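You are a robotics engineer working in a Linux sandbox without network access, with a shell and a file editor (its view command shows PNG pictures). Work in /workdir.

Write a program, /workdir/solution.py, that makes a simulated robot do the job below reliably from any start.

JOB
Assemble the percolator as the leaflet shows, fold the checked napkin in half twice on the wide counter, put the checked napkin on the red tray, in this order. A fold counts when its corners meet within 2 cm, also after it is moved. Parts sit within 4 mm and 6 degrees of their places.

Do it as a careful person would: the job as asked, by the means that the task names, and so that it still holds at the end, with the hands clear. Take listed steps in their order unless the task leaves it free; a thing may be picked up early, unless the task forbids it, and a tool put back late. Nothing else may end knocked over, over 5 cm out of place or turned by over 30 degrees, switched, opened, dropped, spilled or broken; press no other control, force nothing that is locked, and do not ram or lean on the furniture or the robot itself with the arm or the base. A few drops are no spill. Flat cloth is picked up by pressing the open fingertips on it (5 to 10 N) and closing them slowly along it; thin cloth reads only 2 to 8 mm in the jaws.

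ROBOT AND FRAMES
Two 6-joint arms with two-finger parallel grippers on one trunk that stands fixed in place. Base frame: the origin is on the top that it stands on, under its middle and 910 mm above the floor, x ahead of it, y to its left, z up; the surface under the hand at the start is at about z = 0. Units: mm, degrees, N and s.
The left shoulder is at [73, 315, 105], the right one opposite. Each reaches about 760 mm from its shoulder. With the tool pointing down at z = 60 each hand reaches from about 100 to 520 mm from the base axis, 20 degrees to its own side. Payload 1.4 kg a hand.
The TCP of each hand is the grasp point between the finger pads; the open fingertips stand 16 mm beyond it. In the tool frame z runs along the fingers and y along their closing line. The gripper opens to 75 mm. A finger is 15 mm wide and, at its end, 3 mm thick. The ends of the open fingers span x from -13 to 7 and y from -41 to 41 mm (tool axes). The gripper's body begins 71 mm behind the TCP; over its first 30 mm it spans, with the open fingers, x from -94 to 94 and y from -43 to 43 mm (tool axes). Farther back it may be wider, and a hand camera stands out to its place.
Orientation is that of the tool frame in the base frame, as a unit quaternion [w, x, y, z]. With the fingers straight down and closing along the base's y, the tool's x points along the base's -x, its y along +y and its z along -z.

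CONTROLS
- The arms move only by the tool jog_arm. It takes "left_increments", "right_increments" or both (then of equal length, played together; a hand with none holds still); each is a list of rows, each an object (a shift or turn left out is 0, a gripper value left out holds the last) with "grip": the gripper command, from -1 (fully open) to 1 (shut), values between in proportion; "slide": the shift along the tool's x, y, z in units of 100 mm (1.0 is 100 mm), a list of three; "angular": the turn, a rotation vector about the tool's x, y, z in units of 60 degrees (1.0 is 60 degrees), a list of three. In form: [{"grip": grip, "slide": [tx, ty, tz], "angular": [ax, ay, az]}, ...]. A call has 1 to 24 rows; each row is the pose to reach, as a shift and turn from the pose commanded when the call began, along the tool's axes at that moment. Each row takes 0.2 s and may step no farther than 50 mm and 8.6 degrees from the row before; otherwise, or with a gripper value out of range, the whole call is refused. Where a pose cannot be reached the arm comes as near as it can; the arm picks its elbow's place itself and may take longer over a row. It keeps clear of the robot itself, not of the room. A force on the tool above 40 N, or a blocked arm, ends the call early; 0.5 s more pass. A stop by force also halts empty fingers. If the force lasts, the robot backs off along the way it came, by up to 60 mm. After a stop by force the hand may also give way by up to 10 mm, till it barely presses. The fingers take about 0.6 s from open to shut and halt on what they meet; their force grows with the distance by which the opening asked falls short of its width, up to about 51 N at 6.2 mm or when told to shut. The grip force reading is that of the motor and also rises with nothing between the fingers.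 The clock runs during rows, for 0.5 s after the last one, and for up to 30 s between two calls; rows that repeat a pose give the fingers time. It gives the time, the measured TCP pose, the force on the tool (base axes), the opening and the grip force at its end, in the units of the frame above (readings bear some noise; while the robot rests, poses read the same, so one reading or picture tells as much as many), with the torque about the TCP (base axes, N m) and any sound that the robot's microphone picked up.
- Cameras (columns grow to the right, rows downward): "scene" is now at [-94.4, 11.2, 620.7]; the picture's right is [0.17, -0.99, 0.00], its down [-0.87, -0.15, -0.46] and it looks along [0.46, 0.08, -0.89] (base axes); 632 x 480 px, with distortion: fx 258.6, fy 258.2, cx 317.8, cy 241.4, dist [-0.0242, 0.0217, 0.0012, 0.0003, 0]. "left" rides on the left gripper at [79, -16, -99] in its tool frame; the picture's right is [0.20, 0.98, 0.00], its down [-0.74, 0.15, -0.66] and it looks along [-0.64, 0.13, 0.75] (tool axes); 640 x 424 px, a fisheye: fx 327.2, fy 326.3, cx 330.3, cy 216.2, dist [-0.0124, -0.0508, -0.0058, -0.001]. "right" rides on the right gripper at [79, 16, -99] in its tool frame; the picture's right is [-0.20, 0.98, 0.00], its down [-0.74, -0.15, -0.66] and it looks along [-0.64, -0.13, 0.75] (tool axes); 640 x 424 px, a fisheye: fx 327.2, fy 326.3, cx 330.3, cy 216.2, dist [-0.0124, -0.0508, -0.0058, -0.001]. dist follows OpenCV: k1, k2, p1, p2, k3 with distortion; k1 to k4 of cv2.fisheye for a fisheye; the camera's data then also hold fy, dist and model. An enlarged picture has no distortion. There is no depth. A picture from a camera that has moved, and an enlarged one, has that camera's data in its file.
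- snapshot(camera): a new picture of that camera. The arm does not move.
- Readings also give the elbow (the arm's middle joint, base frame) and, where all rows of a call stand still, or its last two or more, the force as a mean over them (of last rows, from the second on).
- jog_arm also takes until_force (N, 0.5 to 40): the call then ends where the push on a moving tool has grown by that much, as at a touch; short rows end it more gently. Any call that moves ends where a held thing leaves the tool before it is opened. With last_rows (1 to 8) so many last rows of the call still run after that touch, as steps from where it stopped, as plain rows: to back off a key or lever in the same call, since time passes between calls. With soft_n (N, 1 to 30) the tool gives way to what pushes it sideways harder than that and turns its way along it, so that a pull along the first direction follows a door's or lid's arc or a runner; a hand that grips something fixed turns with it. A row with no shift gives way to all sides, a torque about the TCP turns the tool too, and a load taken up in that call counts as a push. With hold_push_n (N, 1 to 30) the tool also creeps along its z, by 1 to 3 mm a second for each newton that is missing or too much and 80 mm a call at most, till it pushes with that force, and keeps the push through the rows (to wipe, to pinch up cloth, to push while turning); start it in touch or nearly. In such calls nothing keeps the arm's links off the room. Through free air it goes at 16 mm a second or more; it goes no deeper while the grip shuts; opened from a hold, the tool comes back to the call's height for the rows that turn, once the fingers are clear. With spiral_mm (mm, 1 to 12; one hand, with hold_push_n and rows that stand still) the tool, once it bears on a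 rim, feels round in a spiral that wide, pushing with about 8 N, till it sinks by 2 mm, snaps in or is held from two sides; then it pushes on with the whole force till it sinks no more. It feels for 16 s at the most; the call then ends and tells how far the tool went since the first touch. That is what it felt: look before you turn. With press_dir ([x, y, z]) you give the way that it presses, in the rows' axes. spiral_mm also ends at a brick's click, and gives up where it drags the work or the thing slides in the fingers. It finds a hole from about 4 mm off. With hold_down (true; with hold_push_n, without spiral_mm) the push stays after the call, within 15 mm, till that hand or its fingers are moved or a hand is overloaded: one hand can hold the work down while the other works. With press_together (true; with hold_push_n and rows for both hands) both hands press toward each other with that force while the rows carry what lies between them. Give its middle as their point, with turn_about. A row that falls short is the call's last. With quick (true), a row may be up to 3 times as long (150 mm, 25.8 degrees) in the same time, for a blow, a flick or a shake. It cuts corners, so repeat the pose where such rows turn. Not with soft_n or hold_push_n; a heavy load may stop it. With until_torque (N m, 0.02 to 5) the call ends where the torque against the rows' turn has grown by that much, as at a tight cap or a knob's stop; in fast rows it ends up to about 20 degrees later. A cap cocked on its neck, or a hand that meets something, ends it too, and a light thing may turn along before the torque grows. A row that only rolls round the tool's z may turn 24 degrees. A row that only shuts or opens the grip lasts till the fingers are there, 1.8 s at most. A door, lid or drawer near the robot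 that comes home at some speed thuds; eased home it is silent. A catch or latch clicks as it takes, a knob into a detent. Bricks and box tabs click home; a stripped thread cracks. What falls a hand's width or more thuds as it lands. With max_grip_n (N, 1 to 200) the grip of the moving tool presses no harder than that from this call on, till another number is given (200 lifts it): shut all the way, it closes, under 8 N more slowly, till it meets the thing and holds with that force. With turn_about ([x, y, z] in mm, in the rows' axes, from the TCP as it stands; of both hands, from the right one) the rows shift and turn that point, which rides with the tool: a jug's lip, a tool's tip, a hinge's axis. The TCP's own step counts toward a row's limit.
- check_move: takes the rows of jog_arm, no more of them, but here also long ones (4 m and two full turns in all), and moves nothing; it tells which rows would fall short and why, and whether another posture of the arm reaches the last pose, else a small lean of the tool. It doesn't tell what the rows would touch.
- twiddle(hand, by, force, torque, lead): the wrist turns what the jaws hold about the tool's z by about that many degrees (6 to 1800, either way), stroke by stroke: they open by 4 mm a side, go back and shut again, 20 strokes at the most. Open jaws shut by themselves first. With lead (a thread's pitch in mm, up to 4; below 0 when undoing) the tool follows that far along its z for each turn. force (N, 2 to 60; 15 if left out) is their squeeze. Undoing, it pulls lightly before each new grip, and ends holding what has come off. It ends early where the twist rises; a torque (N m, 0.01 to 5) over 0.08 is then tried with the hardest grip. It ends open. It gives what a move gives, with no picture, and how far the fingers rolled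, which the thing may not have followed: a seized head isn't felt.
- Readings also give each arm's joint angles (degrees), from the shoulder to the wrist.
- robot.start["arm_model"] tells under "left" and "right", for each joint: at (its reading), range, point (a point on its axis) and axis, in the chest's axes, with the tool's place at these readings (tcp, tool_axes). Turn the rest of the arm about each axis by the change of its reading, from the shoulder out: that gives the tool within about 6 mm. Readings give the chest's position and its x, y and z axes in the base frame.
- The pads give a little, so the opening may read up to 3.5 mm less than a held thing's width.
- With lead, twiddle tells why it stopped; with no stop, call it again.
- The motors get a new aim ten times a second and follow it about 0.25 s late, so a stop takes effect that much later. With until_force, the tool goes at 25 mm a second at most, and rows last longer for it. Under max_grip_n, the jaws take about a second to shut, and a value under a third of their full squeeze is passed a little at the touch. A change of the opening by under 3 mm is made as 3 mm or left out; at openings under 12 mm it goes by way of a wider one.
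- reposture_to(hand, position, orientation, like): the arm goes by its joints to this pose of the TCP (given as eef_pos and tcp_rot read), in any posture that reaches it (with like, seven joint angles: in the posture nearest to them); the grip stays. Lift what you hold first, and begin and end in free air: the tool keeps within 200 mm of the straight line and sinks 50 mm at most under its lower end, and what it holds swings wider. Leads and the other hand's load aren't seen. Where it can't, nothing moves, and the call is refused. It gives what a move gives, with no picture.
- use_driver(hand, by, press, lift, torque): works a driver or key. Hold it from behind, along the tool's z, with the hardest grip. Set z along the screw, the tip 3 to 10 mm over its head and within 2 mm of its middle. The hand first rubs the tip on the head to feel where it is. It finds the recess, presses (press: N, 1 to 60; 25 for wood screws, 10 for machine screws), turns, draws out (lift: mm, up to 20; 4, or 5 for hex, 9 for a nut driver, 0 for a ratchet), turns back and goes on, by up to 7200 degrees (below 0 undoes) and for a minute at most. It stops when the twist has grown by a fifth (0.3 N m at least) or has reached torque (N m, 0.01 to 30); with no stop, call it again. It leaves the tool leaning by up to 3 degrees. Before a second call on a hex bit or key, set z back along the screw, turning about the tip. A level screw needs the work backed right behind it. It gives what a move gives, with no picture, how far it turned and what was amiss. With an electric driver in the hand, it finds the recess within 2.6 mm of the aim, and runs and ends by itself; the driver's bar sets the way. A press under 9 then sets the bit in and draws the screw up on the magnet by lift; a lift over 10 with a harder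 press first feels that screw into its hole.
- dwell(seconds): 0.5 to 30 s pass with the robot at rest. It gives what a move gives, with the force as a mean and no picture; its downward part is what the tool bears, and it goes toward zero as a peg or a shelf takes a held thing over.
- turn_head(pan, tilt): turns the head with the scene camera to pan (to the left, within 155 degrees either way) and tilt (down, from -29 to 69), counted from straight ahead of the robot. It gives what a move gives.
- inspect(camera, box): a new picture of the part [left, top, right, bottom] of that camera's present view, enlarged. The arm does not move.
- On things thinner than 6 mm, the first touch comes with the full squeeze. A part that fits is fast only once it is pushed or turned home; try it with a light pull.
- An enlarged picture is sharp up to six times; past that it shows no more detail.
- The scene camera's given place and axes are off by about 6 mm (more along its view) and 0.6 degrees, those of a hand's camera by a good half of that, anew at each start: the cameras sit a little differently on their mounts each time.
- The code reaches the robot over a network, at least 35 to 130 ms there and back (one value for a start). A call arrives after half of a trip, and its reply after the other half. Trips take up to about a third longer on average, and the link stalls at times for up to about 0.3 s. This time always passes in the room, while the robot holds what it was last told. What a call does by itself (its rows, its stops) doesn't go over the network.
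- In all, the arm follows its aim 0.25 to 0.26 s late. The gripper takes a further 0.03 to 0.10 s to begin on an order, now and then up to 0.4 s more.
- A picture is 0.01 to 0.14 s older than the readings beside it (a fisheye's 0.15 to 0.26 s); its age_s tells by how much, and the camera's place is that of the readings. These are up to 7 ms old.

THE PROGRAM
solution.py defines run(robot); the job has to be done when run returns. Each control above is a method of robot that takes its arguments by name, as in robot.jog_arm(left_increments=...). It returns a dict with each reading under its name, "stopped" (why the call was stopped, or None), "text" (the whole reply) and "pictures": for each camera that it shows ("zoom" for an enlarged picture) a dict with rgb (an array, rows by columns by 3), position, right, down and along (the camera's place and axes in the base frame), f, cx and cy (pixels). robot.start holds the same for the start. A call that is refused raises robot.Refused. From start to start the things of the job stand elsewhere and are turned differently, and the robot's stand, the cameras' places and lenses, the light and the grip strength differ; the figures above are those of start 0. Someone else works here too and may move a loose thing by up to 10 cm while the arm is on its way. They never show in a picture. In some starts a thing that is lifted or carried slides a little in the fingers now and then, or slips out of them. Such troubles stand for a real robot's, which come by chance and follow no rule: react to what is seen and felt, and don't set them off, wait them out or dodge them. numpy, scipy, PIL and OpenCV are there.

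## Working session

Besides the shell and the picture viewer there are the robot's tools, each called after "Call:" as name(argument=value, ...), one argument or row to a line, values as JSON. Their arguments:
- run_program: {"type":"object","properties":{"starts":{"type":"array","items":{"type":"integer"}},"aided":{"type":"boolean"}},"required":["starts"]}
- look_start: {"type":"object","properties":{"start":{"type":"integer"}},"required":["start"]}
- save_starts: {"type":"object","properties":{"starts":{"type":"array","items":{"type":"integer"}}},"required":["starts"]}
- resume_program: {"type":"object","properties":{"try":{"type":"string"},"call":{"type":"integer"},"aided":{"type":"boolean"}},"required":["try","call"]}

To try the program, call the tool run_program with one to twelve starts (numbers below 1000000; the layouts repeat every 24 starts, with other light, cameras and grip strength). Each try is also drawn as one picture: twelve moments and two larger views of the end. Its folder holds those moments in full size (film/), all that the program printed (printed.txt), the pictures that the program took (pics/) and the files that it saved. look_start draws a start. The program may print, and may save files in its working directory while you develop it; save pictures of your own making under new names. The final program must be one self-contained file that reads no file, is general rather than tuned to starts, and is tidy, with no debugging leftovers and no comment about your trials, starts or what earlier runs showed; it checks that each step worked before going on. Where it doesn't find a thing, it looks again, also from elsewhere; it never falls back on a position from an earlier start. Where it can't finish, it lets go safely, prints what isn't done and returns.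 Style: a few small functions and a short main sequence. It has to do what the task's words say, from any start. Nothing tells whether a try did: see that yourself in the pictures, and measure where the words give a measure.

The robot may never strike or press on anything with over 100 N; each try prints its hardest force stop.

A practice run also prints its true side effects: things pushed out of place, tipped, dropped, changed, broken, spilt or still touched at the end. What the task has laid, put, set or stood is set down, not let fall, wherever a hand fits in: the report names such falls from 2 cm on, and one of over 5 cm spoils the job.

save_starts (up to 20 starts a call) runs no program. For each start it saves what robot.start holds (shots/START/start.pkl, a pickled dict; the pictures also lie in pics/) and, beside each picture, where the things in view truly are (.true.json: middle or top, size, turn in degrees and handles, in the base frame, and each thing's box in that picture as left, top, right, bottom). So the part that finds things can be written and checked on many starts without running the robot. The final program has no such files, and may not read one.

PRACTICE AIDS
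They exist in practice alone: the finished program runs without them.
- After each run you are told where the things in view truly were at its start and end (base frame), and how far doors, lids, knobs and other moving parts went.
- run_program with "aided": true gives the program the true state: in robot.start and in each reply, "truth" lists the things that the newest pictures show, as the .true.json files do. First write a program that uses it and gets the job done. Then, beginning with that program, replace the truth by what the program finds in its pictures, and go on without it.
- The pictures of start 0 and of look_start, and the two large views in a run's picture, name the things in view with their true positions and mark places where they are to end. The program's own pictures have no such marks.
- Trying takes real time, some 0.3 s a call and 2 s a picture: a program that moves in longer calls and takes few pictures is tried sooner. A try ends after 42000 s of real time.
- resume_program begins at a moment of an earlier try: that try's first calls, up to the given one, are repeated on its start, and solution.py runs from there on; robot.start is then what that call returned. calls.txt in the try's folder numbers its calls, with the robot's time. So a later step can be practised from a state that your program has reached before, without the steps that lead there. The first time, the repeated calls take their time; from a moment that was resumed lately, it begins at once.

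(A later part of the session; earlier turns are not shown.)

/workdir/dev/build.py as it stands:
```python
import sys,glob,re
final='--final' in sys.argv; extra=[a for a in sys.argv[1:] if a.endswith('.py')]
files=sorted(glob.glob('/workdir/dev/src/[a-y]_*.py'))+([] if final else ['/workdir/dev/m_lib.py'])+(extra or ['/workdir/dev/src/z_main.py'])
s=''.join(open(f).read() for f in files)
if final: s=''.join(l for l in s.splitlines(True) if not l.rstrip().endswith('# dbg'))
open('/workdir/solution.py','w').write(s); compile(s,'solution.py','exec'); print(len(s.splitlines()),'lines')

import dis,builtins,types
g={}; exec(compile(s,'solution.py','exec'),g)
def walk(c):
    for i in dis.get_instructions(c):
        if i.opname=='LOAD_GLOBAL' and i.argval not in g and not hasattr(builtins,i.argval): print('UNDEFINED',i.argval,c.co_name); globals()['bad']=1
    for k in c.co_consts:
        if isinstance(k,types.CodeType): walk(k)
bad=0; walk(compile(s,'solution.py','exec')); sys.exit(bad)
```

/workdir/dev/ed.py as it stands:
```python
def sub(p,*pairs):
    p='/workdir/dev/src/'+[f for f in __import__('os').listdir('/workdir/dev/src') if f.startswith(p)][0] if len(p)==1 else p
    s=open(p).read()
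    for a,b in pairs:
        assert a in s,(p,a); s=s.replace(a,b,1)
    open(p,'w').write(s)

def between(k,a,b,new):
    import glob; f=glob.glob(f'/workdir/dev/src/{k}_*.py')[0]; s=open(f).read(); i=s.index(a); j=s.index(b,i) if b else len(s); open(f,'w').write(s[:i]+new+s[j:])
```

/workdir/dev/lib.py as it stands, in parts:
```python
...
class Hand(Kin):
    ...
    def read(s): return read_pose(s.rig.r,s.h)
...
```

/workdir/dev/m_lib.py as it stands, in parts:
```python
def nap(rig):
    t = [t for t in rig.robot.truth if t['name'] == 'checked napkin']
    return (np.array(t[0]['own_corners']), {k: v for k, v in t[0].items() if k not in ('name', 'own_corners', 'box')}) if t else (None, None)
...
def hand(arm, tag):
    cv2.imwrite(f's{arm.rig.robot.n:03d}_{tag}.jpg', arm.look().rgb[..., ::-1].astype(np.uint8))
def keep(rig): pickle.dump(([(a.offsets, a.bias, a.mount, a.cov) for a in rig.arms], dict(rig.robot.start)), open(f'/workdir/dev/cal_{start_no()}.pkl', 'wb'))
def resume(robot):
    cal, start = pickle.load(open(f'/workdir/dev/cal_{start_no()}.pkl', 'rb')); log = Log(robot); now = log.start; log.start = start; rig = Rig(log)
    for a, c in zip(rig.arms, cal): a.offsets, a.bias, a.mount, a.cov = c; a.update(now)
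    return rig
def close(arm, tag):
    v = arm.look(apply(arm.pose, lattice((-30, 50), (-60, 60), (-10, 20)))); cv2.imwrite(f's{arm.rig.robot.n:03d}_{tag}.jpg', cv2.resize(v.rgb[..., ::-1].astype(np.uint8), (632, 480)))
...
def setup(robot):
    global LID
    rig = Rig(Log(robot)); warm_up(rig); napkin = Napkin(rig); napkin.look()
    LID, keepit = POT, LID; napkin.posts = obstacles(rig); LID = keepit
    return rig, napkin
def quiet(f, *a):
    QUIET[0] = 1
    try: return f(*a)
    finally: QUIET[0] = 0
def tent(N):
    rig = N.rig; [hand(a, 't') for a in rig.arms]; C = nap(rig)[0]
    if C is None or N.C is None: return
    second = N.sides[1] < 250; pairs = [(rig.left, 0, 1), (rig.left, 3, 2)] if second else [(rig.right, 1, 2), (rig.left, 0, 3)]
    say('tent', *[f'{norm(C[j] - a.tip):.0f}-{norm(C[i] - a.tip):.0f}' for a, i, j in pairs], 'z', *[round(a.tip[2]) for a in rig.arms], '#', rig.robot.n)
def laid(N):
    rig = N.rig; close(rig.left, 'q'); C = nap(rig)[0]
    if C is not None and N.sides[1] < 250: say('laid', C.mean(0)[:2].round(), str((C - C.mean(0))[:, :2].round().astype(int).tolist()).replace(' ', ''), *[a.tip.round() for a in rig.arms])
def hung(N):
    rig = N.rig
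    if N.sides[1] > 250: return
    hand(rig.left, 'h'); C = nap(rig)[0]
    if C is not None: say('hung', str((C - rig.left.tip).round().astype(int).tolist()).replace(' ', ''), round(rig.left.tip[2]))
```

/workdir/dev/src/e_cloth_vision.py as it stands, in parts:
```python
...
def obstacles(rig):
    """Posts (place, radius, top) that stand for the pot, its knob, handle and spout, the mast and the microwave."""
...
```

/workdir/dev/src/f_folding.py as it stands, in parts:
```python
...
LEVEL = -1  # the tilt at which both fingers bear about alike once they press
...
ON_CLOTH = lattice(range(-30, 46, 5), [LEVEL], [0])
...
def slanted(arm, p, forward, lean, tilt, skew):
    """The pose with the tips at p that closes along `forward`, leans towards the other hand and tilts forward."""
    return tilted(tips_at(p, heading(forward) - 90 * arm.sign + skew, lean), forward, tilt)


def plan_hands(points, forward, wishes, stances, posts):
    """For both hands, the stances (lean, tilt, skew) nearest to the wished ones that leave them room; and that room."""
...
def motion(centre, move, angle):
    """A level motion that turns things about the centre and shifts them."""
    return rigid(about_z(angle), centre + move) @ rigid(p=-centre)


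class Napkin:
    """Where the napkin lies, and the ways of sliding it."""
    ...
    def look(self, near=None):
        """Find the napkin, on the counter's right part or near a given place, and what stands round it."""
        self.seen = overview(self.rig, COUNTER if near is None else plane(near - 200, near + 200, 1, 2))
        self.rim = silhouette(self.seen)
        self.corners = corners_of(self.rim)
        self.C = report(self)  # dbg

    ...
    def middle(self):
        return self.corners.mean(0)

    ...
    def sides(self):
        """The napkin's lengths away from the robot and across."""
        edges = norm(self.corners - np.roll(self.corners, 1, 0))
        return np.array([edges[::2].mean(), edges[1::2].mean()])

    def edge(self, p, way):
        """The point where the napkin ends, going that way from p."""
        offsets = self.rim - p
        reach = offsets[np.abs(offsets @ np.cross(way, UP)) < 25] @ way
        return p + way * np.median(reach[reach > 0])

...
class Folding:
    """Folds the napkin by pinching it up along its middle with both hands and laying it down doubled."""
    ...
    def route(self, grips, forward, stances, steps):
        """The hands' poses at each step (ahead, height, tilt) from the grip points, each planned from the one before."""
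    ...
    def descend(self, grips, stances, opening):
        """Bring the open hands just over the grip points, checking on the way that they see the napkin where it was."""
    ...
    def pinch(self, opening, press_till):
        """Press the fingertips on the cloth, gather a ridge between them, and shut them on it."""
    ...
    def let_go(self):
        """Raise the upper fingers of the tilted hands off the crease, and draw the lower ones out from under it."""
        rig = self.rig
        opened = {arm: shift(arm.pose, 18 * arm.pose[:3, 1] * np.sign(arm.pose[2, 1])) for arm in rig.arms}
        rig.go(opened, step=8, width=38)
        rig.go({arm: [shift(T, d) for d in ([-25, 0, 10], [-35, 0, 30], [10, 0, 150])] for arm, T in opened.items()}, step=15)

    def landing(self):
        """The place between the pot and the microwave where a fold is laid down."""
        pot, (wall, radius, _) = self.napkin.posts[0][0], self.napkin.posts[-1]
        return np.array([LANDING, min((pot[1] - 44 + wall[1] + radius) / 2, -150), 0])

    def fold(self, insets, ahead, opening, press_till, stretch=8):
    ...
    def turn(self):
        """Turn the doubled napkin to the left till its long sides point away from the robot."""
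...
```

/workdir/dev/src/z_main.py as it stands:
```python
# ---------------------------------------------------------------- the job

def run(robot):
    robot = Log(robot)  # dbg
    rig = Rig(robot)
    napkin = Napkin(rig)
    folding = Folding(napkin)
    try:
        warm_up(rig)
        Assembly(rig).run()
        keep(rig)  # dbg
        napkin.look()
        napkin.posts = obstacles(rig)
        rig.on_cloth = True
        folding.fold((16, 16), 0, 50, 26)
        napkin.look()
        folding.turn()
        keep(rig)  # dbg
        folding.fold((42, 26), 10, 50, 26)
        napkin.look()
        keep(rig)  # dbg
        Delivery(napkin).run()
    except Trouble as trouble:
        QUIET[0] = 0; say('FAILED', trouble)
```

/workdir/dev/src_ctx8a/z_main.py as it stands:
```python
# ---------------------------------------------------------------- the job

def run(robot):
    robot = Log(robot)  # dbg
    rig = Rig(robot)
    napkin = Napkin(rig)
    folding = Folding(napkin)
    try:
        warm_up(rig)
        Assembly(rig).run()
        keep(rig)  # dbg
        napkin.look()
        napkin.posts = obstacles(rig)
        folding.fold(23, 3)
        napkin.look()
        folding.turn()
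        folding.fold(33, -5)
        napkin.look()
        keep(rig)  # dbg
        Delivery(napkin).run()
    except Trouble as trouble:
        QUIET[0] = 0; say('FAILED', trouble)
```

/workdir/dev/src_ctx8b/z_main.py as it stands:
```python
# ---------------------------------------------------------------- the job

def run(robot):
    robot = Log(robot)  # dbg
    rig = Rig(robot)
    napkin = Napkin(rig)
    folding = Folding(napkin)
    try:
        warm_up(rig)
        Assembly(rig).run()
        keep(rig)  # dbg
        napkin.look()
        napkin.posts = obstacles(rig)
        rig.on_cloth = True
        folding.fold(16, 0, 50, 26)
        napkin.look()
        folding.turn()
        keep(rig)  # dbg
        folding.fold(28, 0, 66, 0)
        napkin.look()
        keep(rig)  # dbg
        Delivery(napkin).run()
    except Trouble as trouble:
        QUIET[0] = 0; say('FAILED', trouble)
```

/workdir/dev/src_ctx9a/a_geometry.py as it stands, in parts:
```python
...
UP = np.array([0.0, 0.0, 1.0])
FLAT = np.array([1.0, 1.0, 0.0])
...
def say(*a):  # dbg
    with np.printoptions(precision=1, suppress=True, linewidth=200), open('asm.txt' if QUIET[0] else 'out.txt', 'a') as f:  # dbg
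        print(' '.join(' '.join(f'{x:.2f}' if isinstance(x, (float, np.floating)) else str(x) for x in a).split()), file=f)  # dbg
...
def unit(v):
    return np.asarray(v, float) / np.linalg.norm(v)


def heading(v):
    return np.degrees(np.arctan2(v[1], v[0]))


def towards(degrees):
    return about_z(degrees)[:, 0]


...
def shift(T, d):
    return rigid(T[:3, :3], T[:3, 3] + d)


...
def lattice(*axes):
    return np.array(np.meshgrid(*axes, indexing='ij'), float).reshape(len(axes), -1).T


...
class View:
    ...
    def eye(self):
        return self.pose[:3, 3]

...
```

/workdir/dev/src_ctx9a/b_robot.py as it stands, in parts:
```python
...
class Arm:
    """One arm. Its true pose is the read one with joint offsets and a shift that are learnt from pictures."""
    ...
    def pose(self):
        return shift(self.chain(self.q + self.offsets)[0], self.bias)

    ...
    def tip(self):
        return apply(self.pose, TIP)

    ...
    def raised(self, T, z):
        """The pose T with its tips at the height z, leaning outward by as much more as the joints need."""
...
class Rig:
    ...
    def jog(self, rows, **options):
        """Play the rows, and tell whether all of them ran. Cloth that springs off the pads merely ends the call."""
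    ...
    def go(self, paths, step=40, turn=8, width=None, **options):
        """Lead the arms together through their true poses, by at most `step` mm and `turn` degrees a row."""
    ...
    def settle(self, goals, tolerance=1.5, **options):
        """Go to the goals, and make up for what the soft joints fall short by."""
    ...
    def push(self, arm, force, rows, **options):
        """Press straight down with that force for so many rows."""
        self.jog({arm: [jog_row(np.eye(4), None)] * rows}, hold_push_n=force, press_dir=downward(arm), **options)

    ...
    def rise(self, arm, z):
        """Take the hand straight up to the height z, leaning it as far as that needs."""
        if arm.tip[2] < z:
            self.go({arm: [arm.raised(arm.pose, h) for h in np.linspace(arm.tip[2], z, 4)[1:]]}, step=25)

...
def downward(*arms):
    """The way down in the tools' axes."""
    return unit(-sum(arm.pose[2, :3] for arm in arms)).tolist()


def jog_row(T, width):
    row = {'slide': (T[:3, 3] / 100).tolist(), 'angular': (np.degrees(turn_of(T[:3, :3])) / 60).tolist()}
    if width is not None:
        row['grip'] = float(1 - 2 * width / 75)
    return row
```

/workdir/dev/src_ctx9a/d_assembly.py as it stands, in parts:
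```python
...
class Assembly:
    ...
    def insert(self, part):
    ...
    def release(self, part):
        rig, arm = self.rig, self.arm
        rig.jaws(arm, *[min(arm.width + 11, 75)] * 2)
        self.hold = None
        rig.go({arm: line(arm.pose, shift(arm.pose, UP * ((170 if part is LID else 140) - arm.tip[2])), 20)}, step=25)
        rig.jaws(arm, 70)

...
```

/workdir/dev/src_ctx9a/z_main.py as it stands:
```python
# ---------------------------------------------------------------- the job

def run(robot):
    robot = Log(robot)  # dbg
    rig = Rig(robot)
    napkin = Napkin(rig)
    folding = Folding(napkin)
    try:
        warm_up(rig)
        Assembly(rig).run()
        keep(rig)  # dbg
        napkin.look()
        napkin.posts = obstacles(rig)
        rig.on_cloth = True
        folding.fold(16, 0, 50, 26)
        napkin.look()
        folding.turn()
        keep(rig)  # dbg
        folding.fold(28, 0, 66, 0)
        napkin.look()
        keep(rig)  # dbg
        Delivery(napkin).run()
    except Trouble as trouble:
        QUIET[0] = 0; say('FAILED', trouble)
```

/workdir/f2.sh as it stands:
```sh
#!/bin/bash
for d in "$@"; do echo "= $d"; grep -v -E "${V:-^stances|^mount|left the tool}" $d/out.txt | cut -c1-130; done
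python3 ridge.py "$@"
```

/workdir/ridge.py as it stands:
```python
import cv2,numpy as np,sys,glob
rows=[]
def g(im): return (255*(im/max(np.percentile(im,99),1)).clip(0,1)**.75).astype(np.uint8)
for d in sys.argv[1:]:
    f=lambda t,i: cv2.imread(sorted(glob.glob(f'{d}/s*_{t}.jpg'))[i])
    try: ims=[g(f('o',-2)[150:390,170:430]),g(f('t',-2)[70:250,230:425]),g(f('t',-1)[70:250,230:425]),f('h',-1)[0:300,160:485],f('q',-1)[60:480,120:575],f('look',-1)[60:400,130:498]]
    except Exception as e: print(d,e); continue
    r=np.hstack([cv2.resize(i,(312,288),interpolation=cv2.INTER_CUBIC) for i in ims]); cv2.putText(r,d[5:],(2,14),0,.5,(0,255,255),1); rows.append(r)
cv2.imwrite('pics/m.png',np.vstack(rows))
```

```bash
cd /workdir && cat dev/m_k2.py; python3 - <<'E'
import sys; sys.path.insert(0,'dev')
from ed import sub, between
between('f','    def let_go(self):','    def landing(self):','''    def let_go(self, way):
        """Raise the upper fingers of the tilted hands off the crease, and draw the lower ones out from under it."""
        rig = self.rig
        opened = {arm: shift(arm.pose, -18 * arm.pose[:3, 1] * np.sign(arm.pose[:3, 1] @ way)) for arm in rig.arms}
        rig.go(opened, step=8, width=38)
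        rig.go({arm: [shift(T, way * 25 + UP * 10), arm.raised(shift(T, way * 35), 55), arm.raised(T, 170)]
                for arm, T in opened.items()}, step=15)

''')
sub('f',("def fold(self, insets, ahead, opening, press_till, stretch=8):","def fold(self, insets, ahead, opening, press_till, way=-1, stretch=8):"),
("ends = {arm: self.landing() + [0, arm.sign * half, 0] for arm in grips}","ends = {arm: self.landing() + [115 * (way > 0), arm.sign * half, 0] for arm in grips}"),
("""        way = [(hang + 45, hang + 20, 40), (hang + 25, hang, 40), (hang - 20, hang - 20, 40), (hang - 60, hang - 52, 40), (10, 20, 45), (0, 13, 45)]
        paths = self.route(ends, towards(0), stances, way)""",
"""        steps = [(hang + 45, hang + 20, 40), (hang + 25, hang, 40), (hang - 20, hang - 20, 40), (hang - 60, hang - 52, 40), (10, 20, 45), (0, 13, 45)]
        if way > 0:
            steps = [(-hang - 30, hang + 20, 10), (-hang - 15, hang, 0), (25 - hang, hang - 20, 0), (62 - hang, hang - 52, -10), (-10, 20, -30), (0, 13, -30)]
        paths = self.route(ends, towards(0), stances, steps)"""),
("self.let_go()","self.let_go(towards(0) * way)"),
("IN_AIR = lattice(range(-30, 51, 5), range(0, 51, 10), [0])","IN_AIR = lattice(range(-30, 51, 5), range(-30, 51, 10), [0])"),
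("[(0, 70, 0), (0, 110, 10), (0, hang + 20, 30)]","[(0, 70, 0), (0, 110, 10), (0, hang + 20, 20 - 10 * way)]"))
E
cat > dev/m_k7.py <<'E'
def run(robot):
    rig, napkin = setup(robot); rig.on_cloth = True; F = Folding(napkin)
    try:
        F.fold((16, 16), 0, 50, 26, 1); napkin.look(); F.turn(); keep(rig)
        F.fold((26, 15), 0, 50, 26); napkin.look()
    except Trouble as t: say('FAILED', t)
E
python3 - <<'E'
s=open('/workdir/dev/m_lib.py').read()
s=s.replace("pairs = [(rig.left, 0, 1), (rig.left, 3, 2)] if second","pairs = [(rig.right, 3, 2), (rig.right, 0, 1)] if second").replace("close(rig.left, 'q')","close(rig.right, 'q')").replace("hand(rig.left, 'h')","hand(rig.right, 'h')").replace("(C - rig.left.tip)","(C - rig.right.tip)")
open('/workdir/dev/m_lib.py','w').write(s)
s=open('/workdir/ridge.py').read()
s=s.replace("f('o',-2)","f('o',-1)").replace("g(f('t',-2)[70:250,230:425]),g(f('t',-1)[70:250,230:425])","g(f('t',-1)[70:250,230:425]),g(f('t',-2)[70:250,230:425])")
open('/workdir/ridge.py','w').write(s)
E
python3 dev/build.py dev/m_k7.py
```

```text
def run(robot):
    rig, napkin = quiet(setup, robot); F = Folding(napkin)
    try:
        F.fold(16, 0, 50); napkin.look(); F.turn(); keep(rig); F.fold(28, 0, 56); napkin.look(); keep(rig)
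    except Trouble as t: say('FAILED', t)
1389 lines
```

Call:
run_program(
  starts=[51,53,41],
  aided=true,
)

```text
start 51: the program ran to its end; ended at 204 s after 128 calls; force stops 0; side effects: none; picture: runs/070_start51/film.png
truly, at the start (base frame, mm): percolator middle [441.0, 120.0, 58.0], turned -131.0 degrees; pump stem middle [281.0, 349.0, 56.0], turned -178.0 degrees; coffee strainer middle [407.0, 349.0, 22.0], turned -178.0 degrees; spreader disc middle [402.0, 480.0, 10.0], turned -178.0 degrees; percolator lid middle [278.0, 467.0, 24.0], turned -178.0 degrees; checked napkin middle [392.0, -166.0, 0.0], its own corners [[164.0, -63.0, 1.0], [288.0, -384.0, 1.0], [609.0, -266.0, 1.0], [486.0, 54.0, 1.0]], 100% lying open; wide counter top [400.0, 70.0, 0.0], turned -90.0 degrees; red tray top [339.0, 412.0, 4.0], turned -178.0 degrees; red tray middle [339.0, 412.0, 6.0], turned -178.0 degrees; microwave door middle [481.0, -493.0, 144.0], turned to 0.0 degrees (shut 0.0, open 100.0); microwave time dial middle [236.0, -468.0, 149.0], turned to 0.0 degrees (shut 0.0, open 330.0); microwave stop button middle [258.0, -477.0, 47.0], slid to -0.0 (shut 0.0, open 2.0); microwave start button middle [214.0, -477.0, 47.0], slid to -0.0 (shut 0.0, open 2.0); orange t-shirt middle [195.0, 794.0, 2.0], its own corners (two of the hem, then the upper outer ends) [[362.0, 1025.0, 2.0], [29.0, 1025.0, 2.0], [-57.0, 679.0, 3.0], [447.0, 679.0, 3.0]], the middle of its top edge [195.0, 591.0, 2.0], 100% lying open; microwave turntable middle [472.0, -663.0, 49.0], turned to 0.0 degrees (shut 0.0, open 90.0)
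truly, at the end (base frame, mm): percolator middle [441.0, 120.0, 58.0], turned -131.0 degrees; pump stem middle [281.0, 349.0, 56.0], turned -178.0 degrees; coffee strainer middle [407.0, 349.0, 22.0], turned -178.0 degrees; spreader disc middle [402.0, 480.0, 10.0], turned -178.0 degrees; percolator lid middle [278.0, 467.0, 24.0], turned -178.0 degrees; checked napkin middle [361.0, -140.0, 13.0], its own corners [[447.0, -277.0, 1.0], [436.0, -245.0, 2.0], [449.0, -39.0, 1.0], [325.0, -128.0, 1.0]], 34% lying open; wide counter top [400.0, 70.0, 0.0], turned -90.0 degrees; red tray top [339.0, 412.0, 4.0], turned -178.0 degrees; microwave time dial middle [236.0, -468.0, 149.0], turned to 0.0 degrees (shut 0.0, open 330.0); microwave door middle [481.0, -493.0, 144.0], turned to 0.0 degrees (shut 0.0, open 100.0); microwave stop button middle [258.0, -477.0, 47.0], slid to -0.0 (shut 0.0, open 2.0); microwave start button middle [214.0, -477.0, 47.0], slid to -0.0 (shut 0.0, open 2.0); red tray middle [339.0, 412.0, 6.0], turned -178.0 degrees; glass dish middle [425.0, -678.0, 296.0], turned 180.0 degrees
truly, parts that move: microwave door turns from 0 (shut) to 100 (open) degrees: 0 at the start, 0 to 0 on the way, 0 at the end; microwave time dial turns from 0 (shut) to 330 (open) degrees: 0 at the start, 0 to 0 on the way, 0 at the end; microwave stop button slides from 0 (shut) to 2 (open) mm: -0 at the start, -0 to -0 on the way, -0 at the end; microwave start button slides from 0 (shut) to 2 (open) mm: -0 at the start, -0 to -0 on the way, -0 at the end; microwave turntable turns from 0 (shut) to 90 (open) degrees: 0 at the start, 0 to 0 on the way, 0 at the end; toaster cancel button slides from 0 (shut) to 2 (open) mm: -0 at the start, -0 to -0 on the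 way, -0 at the end; toaster browning dial turns from 0 (shut) to 250 (open) degrees: 100 at the start, 100 to 100 on the way, 100 at the end

start 53: the program ran to its end; ended at 217 s after 124 calls; force stops 0; side effects: none; picture: runs/070_start53/film.png
truly, at the start (base frame, mm): percolator middle [386.0, 98.0, 58.0], turned -168.0 degrees; pump stem middle [278.0, 461.0, 56.0], turned 86.0 degrees; coil spring middle [329.0, 393.0, 12.0], turned 86.0 degrees; coffee strainer middle [263.0, 336.0, 22.0], turned 86.0 degrees; spreader disc middle [394.0, 326.0, 10.0], turned 86.0 degrees; percolator lid middle [395.0, 450.0, 24.0], turned 86.0 degrees; checked napkin middle [353.0, -197.0, 0.0], its own corners [[136.0, -73.0, 1.0], [228.0, -403.0, 1.0], [560.0, -318.0, 1.0], [468.0, 12.0, 1.0]], 100% lying open; wide counter top [400.0, 70.0, 0.0], turned -90.0 degrees; red tray top [333.0, 397.0, 4.0], turned 86.0 degrees; red tray middle [333.0, 397.0, 6.0], turned 86.0 degrees; microwave door middle [481.0, -493.0, 144.0], turned to 0.0 degrees (shut 0.0, open 100.0); microwave time dial middle [236.0, -468.0, 149.0], turned to 0.0 degrees (shut 0.0, open 330.0); microwave stop button middle [258.0, -477.0, 47.0], slid to -0.0 (shut 0.0, open 2.0); orange t-shirt middle [195.0, 794.0, 2.0], its own corners (two of the hem, then the upper outer ends) [[362.0, 1025.0, 2.0], [29.0, 1025.0, 2.0], [-57.0, 679.0, 3.0], [447.0, 679.0, 3.0]], the middle of its top edge [195.0, 591.0, 2.0], 100% lying open; microwave start button middle [214.0, -477.0, 47.0], slid to -0.0 (shut 0.0, open 2.0); microwave turntable middle [472.0, -663.0, 49.0], turned to 0.0 degrees (shut 0.0, open 90.0)
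truly, at the end (base frame, mm): percolator middle [386.0, 98.0, 58.0], turned -168.0 degrees; pump stem middle [278.0, 461.0, 56.0], turned 86.0 degrees; coil spring middle [329.0, 393.0, 12.0], turned 86.0 degrees; coffee strainer middle [263.0, 336.0, 22.0], turned 86.0 degrees; spreader disc middle [394.0, 326.0, 10.0], turned 86.0 degrees; percolator lid middle [395.0, 450.0, 24.0], turned 86.0 degrees; checked napkin middle [339.0, -170.0, 5.0], its own corners [[408.0, -275.0, 1.0], [415.0, -241.0, 4.0], [427.0, -241.0, 2.0], [418.0, -255.0, 1.0]], 27% lying open; red tray top [333.0, 397.0, 4.0], turned 86.0 degrees; microwave time dial middle [236.0, -468.0, 149.0], turned to 0.0 degrees (shut 0.0, open 330.0); microwave door middle [481.0, -493.0, 144.0], turned to 0.0 degrees (shut 0.0, open 100.0); microwave stop button middle [258.0, -477.0, 47.0], slid to -0.0 (shut 0.0, open 2.0); red tray middle [333.0, 397.0, 6.0], turned 86.0 degrees; microwave start button middle [214.0, -477.0, 47.0], slid to -0.0 (shut 0.0, open 2.0); glass dish middle [425.0, -678.0, 296.0], turned 180.0 degrees
truly, parts that move: microwave door turns from 0 (shut) to 100 (open) degrees: 0 at the start, 0 to 0 on the way, 0 at the end; microwave time dial turns from 0 (shut) to 330 (open) degrees: 0 at the start, 0 to 0 on the way, 0 at the end; microwave stop button slides from 0 (shut) to 2 (open) mm: -0 at the start, -0 to -0 on the way, -0 at the end; microwave start button slides from 0 (shut) to 2 (open) mm: -0 at the start, -0 to -0 on the way, -0 at the end; microwave turntable turns from 0 (shut) to 90 (open) degrees: 0 at the start, 0 to 0 on the way, 0 at the end; toaster cancel button slides from 0 (shut) to 2 (open) mm: -0 at the start, -0 to -0 on the way, -0 at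 the end; toaster browning dial turns from 0 (shut) to 250 (open) degrees: 100 at the start, 100 to 100 on the way, 100 at the end

start 41: the program ran to its end; ended at 211 s after 131 calls; force stops 0; side effects: none; picture: runs/070_start41/film.png
truly, at the start (base frame, mm): percolator middle [354.0, 130.0, 58.0], turned -171.0 degrees; pump stem middle [406.0, 272.0, 56.0], turned -91.0 degrees; coil spring middle [351.0, 337.0, 12.0], turned -91.0 degrees; coffee strainer middle [414.0, 398.0, 22.0], turned -91.0 degrees; spreader disc middle [282.0, 400.0, 10.0], turned -91.0 degrees; percolator lid middle [288.0, 276.0, 24.0], turned -91.0 degrees; checked napkin middle [415.0, -180.0, 0.0], its own corners [[209.0, -39.0, 1.0], [275.0, -375.0, 1.0], [612.0, -316.0, 1.0], [545.0, 21.0, 1.0]], 100% lying open; wide counter top [400.0, 70.0, 0.0], turned -90.0 degrees; red tray top [347.0, 333.0, 4.0], turned -91.0 degrees; red tray middle [347.0, 333.0, 6.0], turned -91.0 degrees; microwave door middle [481.0, -493.0, 144.0], turned to 0.0 degrees (shut 0.0, open 100.0); microwave time dial middle [236.0, -468.0, 149.0], turned to 0.0 degrees (shut 0.0, open 330.0); microwave stop button middle [258.0, -477.0, 47.0], slid to -0.0 (shut 0.0, open 2.0); microwave start button middle [214.0, -477.0, 47.0], slid to -0.0 (shut 0.0, open 2.0); percolator leaflet middle [708.0, 161.0, 133.0], turned -84.0 degrees; microwave turntable middle [472.0, -663.0, 49.0], turned to 0.0 degrees (shut 0.0, open 90.0)
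truly, at the end (base frame, mm): percolator middle [354.0, 130.0, 58.0], turned -171.0 degrees; pump stem middle [406.0, 272.0, 56.0], turned -91.0 degrees; coil spring middle [351.0, 337.0, 12.0], turned -91.0 degrees; coffee strainer middle [414.0, 398.0, 22.0], turned -91.0 degrees; spreader disc middle [282.0, 400.0, 10.0], turned -91.0 degrees; percolator lid middle [288.0, 276.0, 24.0], turned -91.0 degrees; checked napkin middle [362.0, -132.0, 10.0], its own corners [[423.0, -271.0, 1.0], [429.0, -235.0, 1.0], [478.0, -139.0, 1.0], [364.0, -123.0, 1.0]], 33% lying open; wide counter top [400.0, 70.0, 0.0], turned -90.0 degrees; red tray top [347.0, 333.0, 4.0], turned -91.0 degrees; microwave time dial middle [236.0, -468.0, 149.0], turned to 0.0 degrees (shut 0.0, open 330.0); microwave door middle [481.0, -493.0, 144.0], turned to 0.0 degrees (shut 0.0, open 100.0); microwave stop button middle [258.0, -477.0, 47.0], slid to -0.0 (shut 0.0, open 2.0); red tray middle [347.0, 333.0, 6.0], turned -91.0 degrees; microwave start button middle [214.0, -477.0, 47.0], slid to -0.0 (shut 0.0, open 2.0); glass dish middle [425.0, -678.0, 296.0], turned 180.0 degrees
truly, parts that move: microwave door turns from 0 (shut) to 100 (open) degrees: 0 at the start, 0 to 0 on the way, 0 at the end; microwave time dial turns from 0 (shut) to 330 (open) degrees: 0 at the start, 0 to 0 on the way, 0 at the end; microwave stop button slides from 0 (shut) to 2 (open) mm: -0 at the start, -0 to -0 on the way, -0 at the end; microwave start button slides from 0 (shut) to 2 (open) mm: -0 at the start, -0 to -0 on the way, -0 at the end; microwave turntable turns from 0 (shut) to 90 (open) degrees: 0 at the start, 0 to 0 on the way, 0 at the end; toaster cancel button slides from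 0 (shut) to 2 (open) mm: -0 at the start, -0 to -0 on the way, -0 at the end; toaster browning dial turns from 0 (shut) to 250 (open) degrees: 100 at the start, 100 to 100 on the way, 100 at the end
```

```bash
cd /workdir; V='^stances|^mount|left the tool|^level|approach|^turn|slid' ./f2.sh runs/070*
```

```text
= runs/070_start41
look [ 406. -170.] 11 [335. 337.] gaps z 3 # 13
pinch 1.90 1.90
tent 151-144 148-145 z 22 37 # 47
look [ 332. -175.] -5 [177. 337.] gaps 21 13 [[12,-5],[20,-6]] z 17 # 55
look [ 321. -184.] 6 [330. 164.] gaps 19 11 [[4,11],[6,18]] z 17 # 96
pinch 1.80 2.20
tent 164-156 143-153 z 33 46 # 122
hung [[10,-27,-159],[13,19,-147],[39,103,-176],[-70,108,-176]] 181
laid [ 422. -188.] [[10,-78],[10,-38],[46,56],[-66,60]] [ 279. -111. 20.] [ 283. -243. 15.]
look [ 352. -153.] 3 [153. 198.] gaps 36 143 159 108 129 115 [[-4,-79],[3,-43],[57,50],[-56,72]] z 45 # 131
= runs/070_start51
look [ 379. -160.] 21 [338. 338.] gaps z 3 # 13
pinch 1.80 2.00
tent 152-137 147-138 z 38 37 # 43
look [ 325. -185.] -5 [177. 340.] gaps 17 19 [[18,-6],[16,-8]] z 18 # 51
look [ 324. -191.] 6 [336. 164.] gaps 17 17 [[9,15],[9,15]] z 18 # 92
pinch 1.80 1.80
tent 179-149 157-145 z 43 44 # 119
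hung [[45,-46,-151],[37,-18,-146],[-19,182,-184],[-120,124,-184]] 175
laid [ 410. -171.] [[32,-103],[20,-71],[34,130],[-86,43]] [ 273. -126. 26.] [ 286. -242. 17.]
look [ 353. -167.] 10 [170. 204.] gaps 34 193 161 153 [[-5,33],[-138,-65]] z 49 # 128
= runs/070_start53
look [ 352. -196.] 15 [346. 345.] gaps z 3 # 13
pinch 1.60 2.00
tent 146-143 145-149 z 38 38 # 45
tight -193.07 183.07 [ 5. 10. 0.] [-10. 30. 0.] 3.11
look [ 334. -197.] -6 [179. 342.] gaps 15 9 [[9,-2],[14,-3]] z 20 # 53
look [ 321. -204.] 7 [340. 166.] gaps 15 9 [[3,9],[4,15]] z 20 # 85
pinch 2.40 2.00
tent 145-146 134-149 z 29 49 # 115
hung [[-6,-9,-161],[20,34,-138],[21,37,-155],[-6,5,-160]] 185
laid [ 426. -250.] [[-6,-23],[-6,12],[8,14],[2,-2]] [ 276. -141. 24.] [ 284. -260. 19.]
look [ 349. -181.] -11 [173. 163.] gaps 35 39 22 12 15 17 [[-5,-23],[-4,11],[7,14],[1,-2]] z 43 # 124
```

View /workdir/pics/m.png

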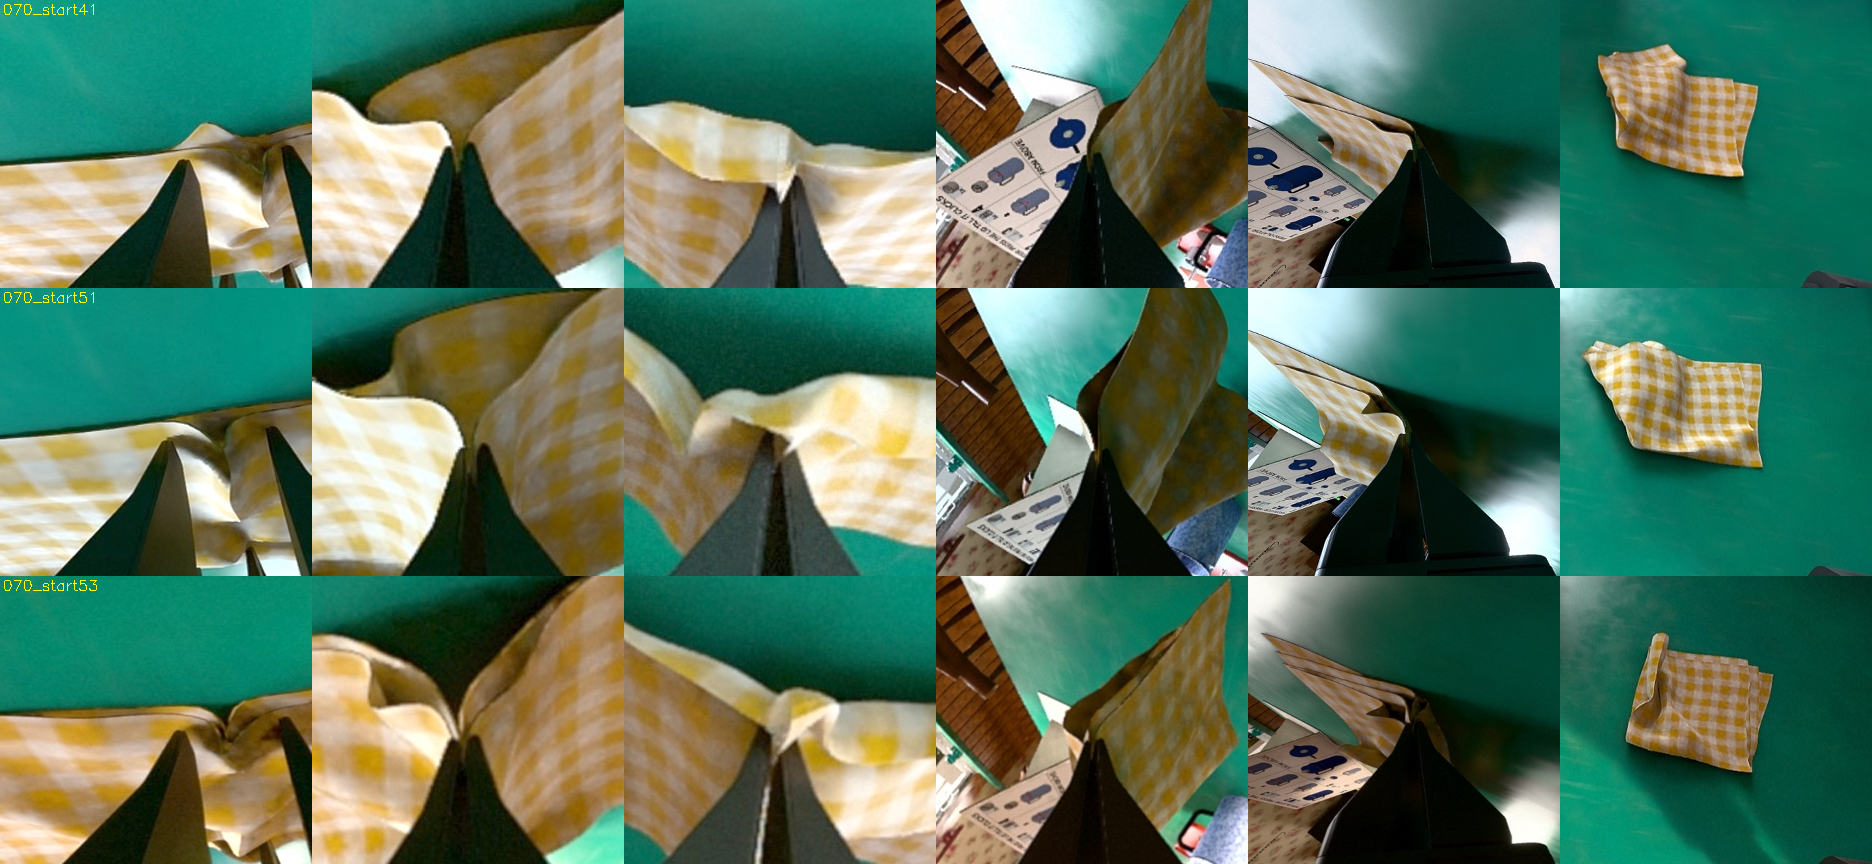

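```bash
cd /workdir && cat > dev/m_k8.py <<'E'
def flip(self, insets, tail, opening, release):
    rig, napkin = self.rig, self.napkin; forward = napkin.forward; across = np.cross(UP, forward)
    row = napkin.edge(napkin.middle, -forward) + forward * 45
    grips = {arm: napkin.edge(row, across * arm.sign) - across * arm.sign * inset for arm, inset in zip(rig.arms, insets)}
    grips = {arm: napkin.edge(p - across * arm.sign * 10, -forward) + across * arm.sign * 10 + forward * (tail + opening / 2) for arm, p in grips.items()}
    stances, room = plan_hands(grips, forward, dict.fromkeys(grips, (0, LEVEL, 0)), ON_CLOTH, napkin.posts)
    say('stances', *stances.values(), room, *grips.values())
    low = self.descend(grips, stances, opening); self.pinch(opening, 0)
    C0 = napkin.C
    def rel(tag):
        [hand(a, tag) for a in rig.arms]; C = nap(rig)[0]
        say(tag, str(((C - C0) @ np.c_[forward, across, UP]).round().astype(int).tolist()).replace(' ', ''), *[((a.tip - grips[a]) @ np.c_[forward, across, UP]).round() for a in rig.arms], '#', rig.robot.n); return C
    rig.go({arm: shift(T, UP * 55) for arm, T in low.items()}, step=15); rel('t')
    flap = napkin.sides[0] / 2 - tail - opening
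    rig.go(self.route(grips, forward, stances, [(0, 70, 0), (10, flap, -10), (35, flap, -10), (65, flap - 30, -20)]), step=12); C = rel('h')
    far = np.argsort(C0 @ forward)[2:]; moved = (C - C0)[far].mean(0) * FLAT
    ends = {arm: p + moved + forward * 2 * flap + forward * opening / 2 for arm, p in grips.items()}
    rig.go(self.route(ends, forward, stances, [(-35, 45, -30), (-8, 22, -30), (0, 15, -30)]), step=10); rel('q')
    release(self, forward); napkin.look()
def plain(self, way):
    rig = self.rig; rig.jog(dict.fromkeys(rig.arms, [jog_row(np.eye(4), 75)] * 4)); [hand(a, 'r') for a in rig.arms]
    rig.go({arm: [arm.raised(shift(arm.pose, way * 20), 60), arm.raised(arm.pose, 170)] for arm in rig.arms}, step=15)
def run(robot):
    rig = resume(robot); rig.on_cloth = True; napkin = Napkin(rig); quiet(napkin.look); napkin.posts = obstacles(rig)
    try:
        move = np.array([385 - napkin.middle[0], 0, 0]); angle = -heading(napkin.forward)
        quiet(napkin.slide, rig.right, napkin.middle, [motion(napkin.middle, move * f, angle * f) for f in np.linspace(0.2, 1, 5)]); napkin.look()
        flip(Folding(napkin), (24, 26), 15, 50, plain)
    except Trouble as t: say('FAILED', t)
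E
python3 dev/build.py dev/m_k8.py
cat > flipm.py <<'E'
import cv2,numpy as np,sys,glob,os
rows=[]
def g(im): return (255*(im/max(np.percentile(im,99),1)).clip(0,1)**.75).astype(np.uint8)
for d in sys.argv[1:]:
  for i in eval(os.environ.get('H','(-2,-1)')):
    def f(t,i=i):
        try: return cv2.imread(sorted(glob.glob(f'{d}/s*_{t}.jpg'))[i])
        except: return np.zeros((480,640,3),np.uint8)
    ims=[g(f('o')[110:410,150:475])]+[g(f(t)[30:300,180:472]) for t in 'thqr']+[f('look',-1)[60:400,130:498]]
    r=np.hstack([cv2.resize(i,(312,288),interpolation=cv2.INTER_CUBIC) for i in ims]); cv2.putText(r,d[5:],(2,14),0,.5,(0,255,255),1); rows.append(r)
cv2.imwrite('pics/m.png',np.vstack(rows))
E
sed -i 's/ridge.py/flipm.py/' f2.sh
```

```text
1412 lines
```

Call:
resume_program(
  try="058_start3",
  call=244,
  aided=true,
)

```text
start 3: the program ran to its end; ended at 400 s after 58 calls; force stops 0; side effects: none; picture: runs/071_start3/film.png
truly, at the start (base frame, mm): percolator middle [441.0, 120.0, 58.0], turned -131.0 degrees; pump stem middle [281.0, 349.0, 56.0], turned -178.0 degrees; coil spring middle [343.0, 408.0, 12.0], turned -178.0 degrees; coffee strainer middle [407.0, 349.0, 22.0], turned -178.0 degrees; spreader disc middle [402.0, 480.0, 10.0], turned -178.0 degrees; percolator lid middle [278.0, 467.0, 24.0], turned -178.0 degrees; checked napkin middle [392.0, -166.0, 0.0], its own corners [[164.0, -63.0, 1.0], [288.0, -384.0, 1.0], [609.0, -266.0, 1.0], [486.0, 54.0, 1.0]], 100% lying open; wide counter top [400.0, 70.0, 0.0], turned -90.0 degrees; red tray top [339.0, 412.0, 4.0], turned -178.0 degrees; red tray middle [339.0, 412.0, 6.0], turned -178.0 degrees; microwave door middle [481.0, -493.0, 144.0],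 turned to 0.0 degrees (shut 0.0, open 100.0); microwave time dial middle [236.0, -468.0, 149.0], turned to 0.0 degrees (shut 0.0, open 330.0); microwave stop button middle [258.0, -477.0, 47.0], slid to -0.0 (shut 0.0, open 2.0); microwave start button middle [214.0, -477.0, 47.0], slid to -0.0 (shut 0.0, open 2.0); orange t-shirt middle [195.0, 794.0, 2.0], its own corners (two of the hem, then the upper outer ends) [[362.0, 1025.0, 2.0], [29.0, 1025.0, 2.0], [-57.0, 679.0, 3.0], [447.0, 679.0, 3.0]], the middle of its top edge [195.0, 591.0, 2.0], 100% lying open; microwave turntable middle [472.0, -663.0, 49.0], turned to 0.0 degrees (shut 0.0, open 90.0)
truly, at the end (base frame, mm): percolator middle [440.0, 120.0, 58.0], turned -132.0 degrees; percolator lid middle [434.0, 113.0, 129.0], turned 121.0 degrees; checked napkin middle [426.0, -168.0, 7.0], its own corners [[272.0, -203.0, 1.0], [538.0, -83.0, 1.0], [529.0, -70.0, 1.0], [399.0, -81.0, 9.0]], 36% lying open; wide counter top [400.0, 70.0, 0.0], turned -90.0 degrees; red tray top [339.0, 412.0, 4.0], turned -178.0 degrees; microwave time dial middle [236.0, -468.0, 149.0], turned to 0.0 degrees (shut 0.0, open 330.0); microwave door middle [481.0, -493.0, 144.0], turned to 0.0 degrees (shut 0.0, open 100.0); microwave stop button middle [258.0, -477.0, 47.0], slid to -0.0 (shut 0.0, open 2.0); microwave start button middle [214.0, -477.0, 47.0], slid to -0.0 (shut 0.0, open 2.0); red tray middle [339.0, 412.0, 6.0], turned -178.0 degrees; glass dish middle [425.0, -678.0, 296.0], turned 180.0 degrees
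truly, parts that move: microwave door turns from 0 (shut) to 100 (open) degrees: 0 at the start, 0 to 0 on the way, 0 at the end; microwave time dial turns from 0 (shut) to 330 (open) degrees: 0 at the start, 0 to 0 on the way, 0 at the end; microwave stop button slides from 0 (shut) to 2 (open) mm: -0 at the start, -0 to -0 on the way, -0 at the end; microwave start button slides from 0 (shut) to 2 (open) mm: -0 at the start, -0 to -0 on the way, -0 at the end; microwave turntable turns from 0 (shut) to 90 (open) degrees: 0 at the start, 0 to 0 on the way, 0 at the end; toaster cancel button slides from 0 (shut) to 2 (open) mm: -0 at the start, -0 to -0 on the way, -0 at the end
```

```bash
cd /workdir; V='^mount|left the tool' ./f2.sh runs/071*
```

```text
= runs/071_start3
look [ 385. -193.] 1 [334. 169.] gaps 11 9 [[6,-7],[9,-6]] z 17 # 23
stances [25. -1. 0.] [25. -1. 0.] 31.25 [ 250.1 -136.4 0. ] [ 270.2 -251.9 0. ]
level [0 -11 0 0] [0 13 0 0]
pinch 1.80 4.50
t [[-18,-30,0],[-28,-1,0],[-44,16,1],[16,-4,21]] [-2. -4. 33.] [-4. 4. 43.] # 46
h [[-8,-118,0],[-52,8,0],[-68,26,0],[83,-3,55]] [66. -1. 64.] [62. 6. 75.] # 49
q [[78,-123,0],[-36,25,0],[-53,44,0],[184,17,2]] [164. 20. 14.] [167. 19. 19.] # 52
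look [ 420. -179.] 9 [277. 97.] gaps 176 16 139 131 [[-7,14],[144,102]] z 38 # 58
```

View /workdir/pics/m.png

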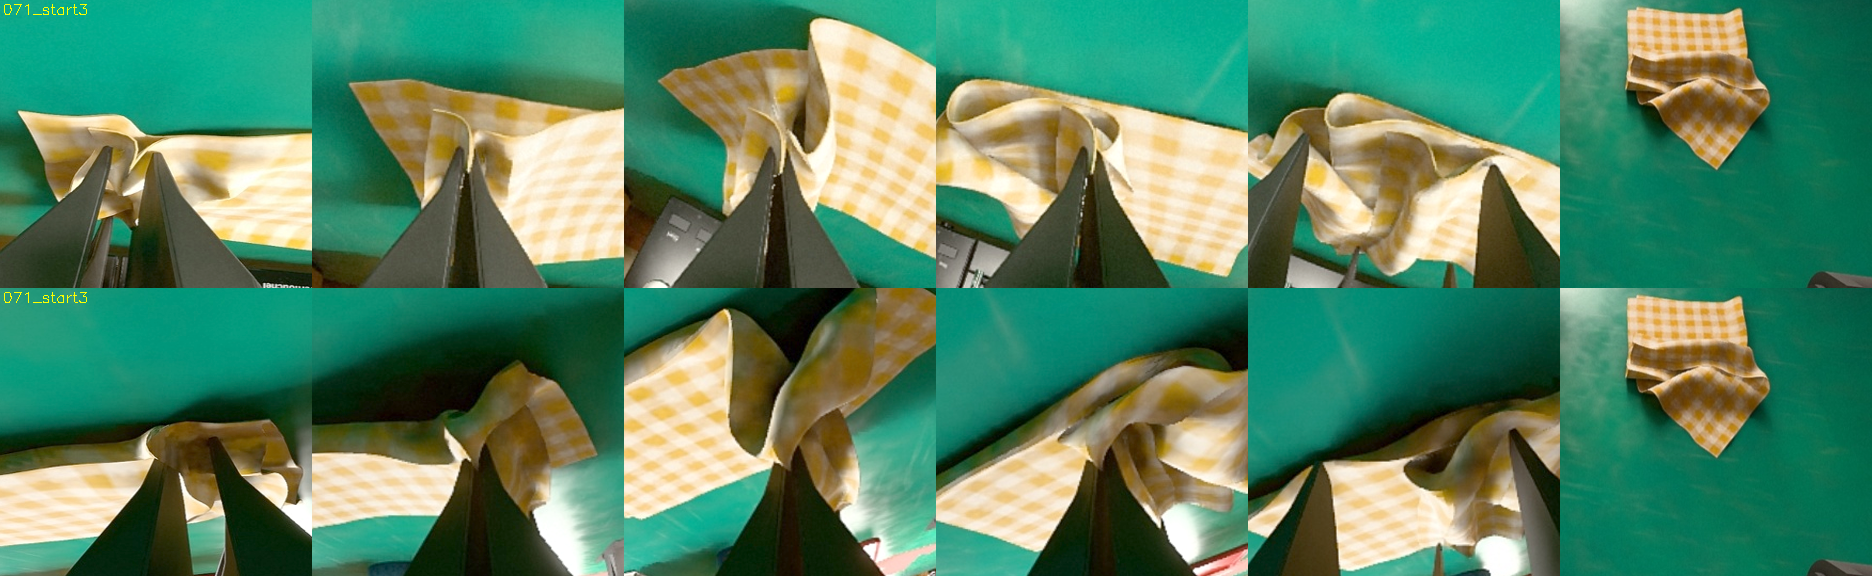

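```bash
cd /workdir && cat > dev/m_k9.py <<'E'
def run(robot):
    rig = resume(robot); rig.on_cloth = True; napkin = Napkin(rig); quiet(napkin.look); napkin.posts = obstacles(rig); F = Folding(napkin)
    up = Arm.update
    def update(self, reply): up(self, reply); self.force = np.array(reply[self.side + '_force'])
    Arm.update = update
    grips, f = F.grips((42, 26), 0), napkin.forward
    stances, room = plan_hands(grips, f, dict.fromkeys(grips, (0, LEVEL, 0)), ON_CLOTH, napkin.posts)
    quiet(F.descend, grips, stances, 56); arm = rig.left; rig.rise(rig.right, 100)
    def corners(): arm.look(); return nap(rig)[0] @ f
    def state(): return f'm{100 * arm.moment @ unit(np.cross(arm.pose[:3, 1], UP)):.0f} f{arm.force @ f:.0f} t{np.degrees(arm.pose[2, 1]):.1f} z{arm.tip[2]:.1f}'
    for force in (9, 25):
        for tilt in (-3, -2, -1, 0, 1, 2):
            T = slanted(arm, grips[arm], f, stances[arm][0], tilt, 0)
            rig.go({arm: shift(T, UP * 45)}, width=56); rig.settle({arm: shift(T, UP * 12)}, 1.2, step=25); C0 = corners()
            rig.push(arm, force, 10, hold_down=True); s0 = state()
            quiet(lambda: rig.jog({arm: [jog_row(np.eye(4), w) for w in (52, 48, 44, 40, 40)]}, hold_push_n=force, press_dir=downward(arm), hold_down=True))
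            s1 = state(); C1 = corners(); close(arm, 'o')
            quiet(lambda: rig.jog({arm: [jog_row(np.eye(4), w) for w in (44, 48, 52, 56, 56)]}, hold_push_n=force, press_dir=downward(arm), hold_down=True))
            say(force, tilt, s0, '|', s1, 'Bn Bf Tf Tn', (C1 - C0).round().astype(int))
            rig.push(arm, 1, 8)
E
python3 dev/build.py dev/m_k9.py
```

```text
1403 lines
```

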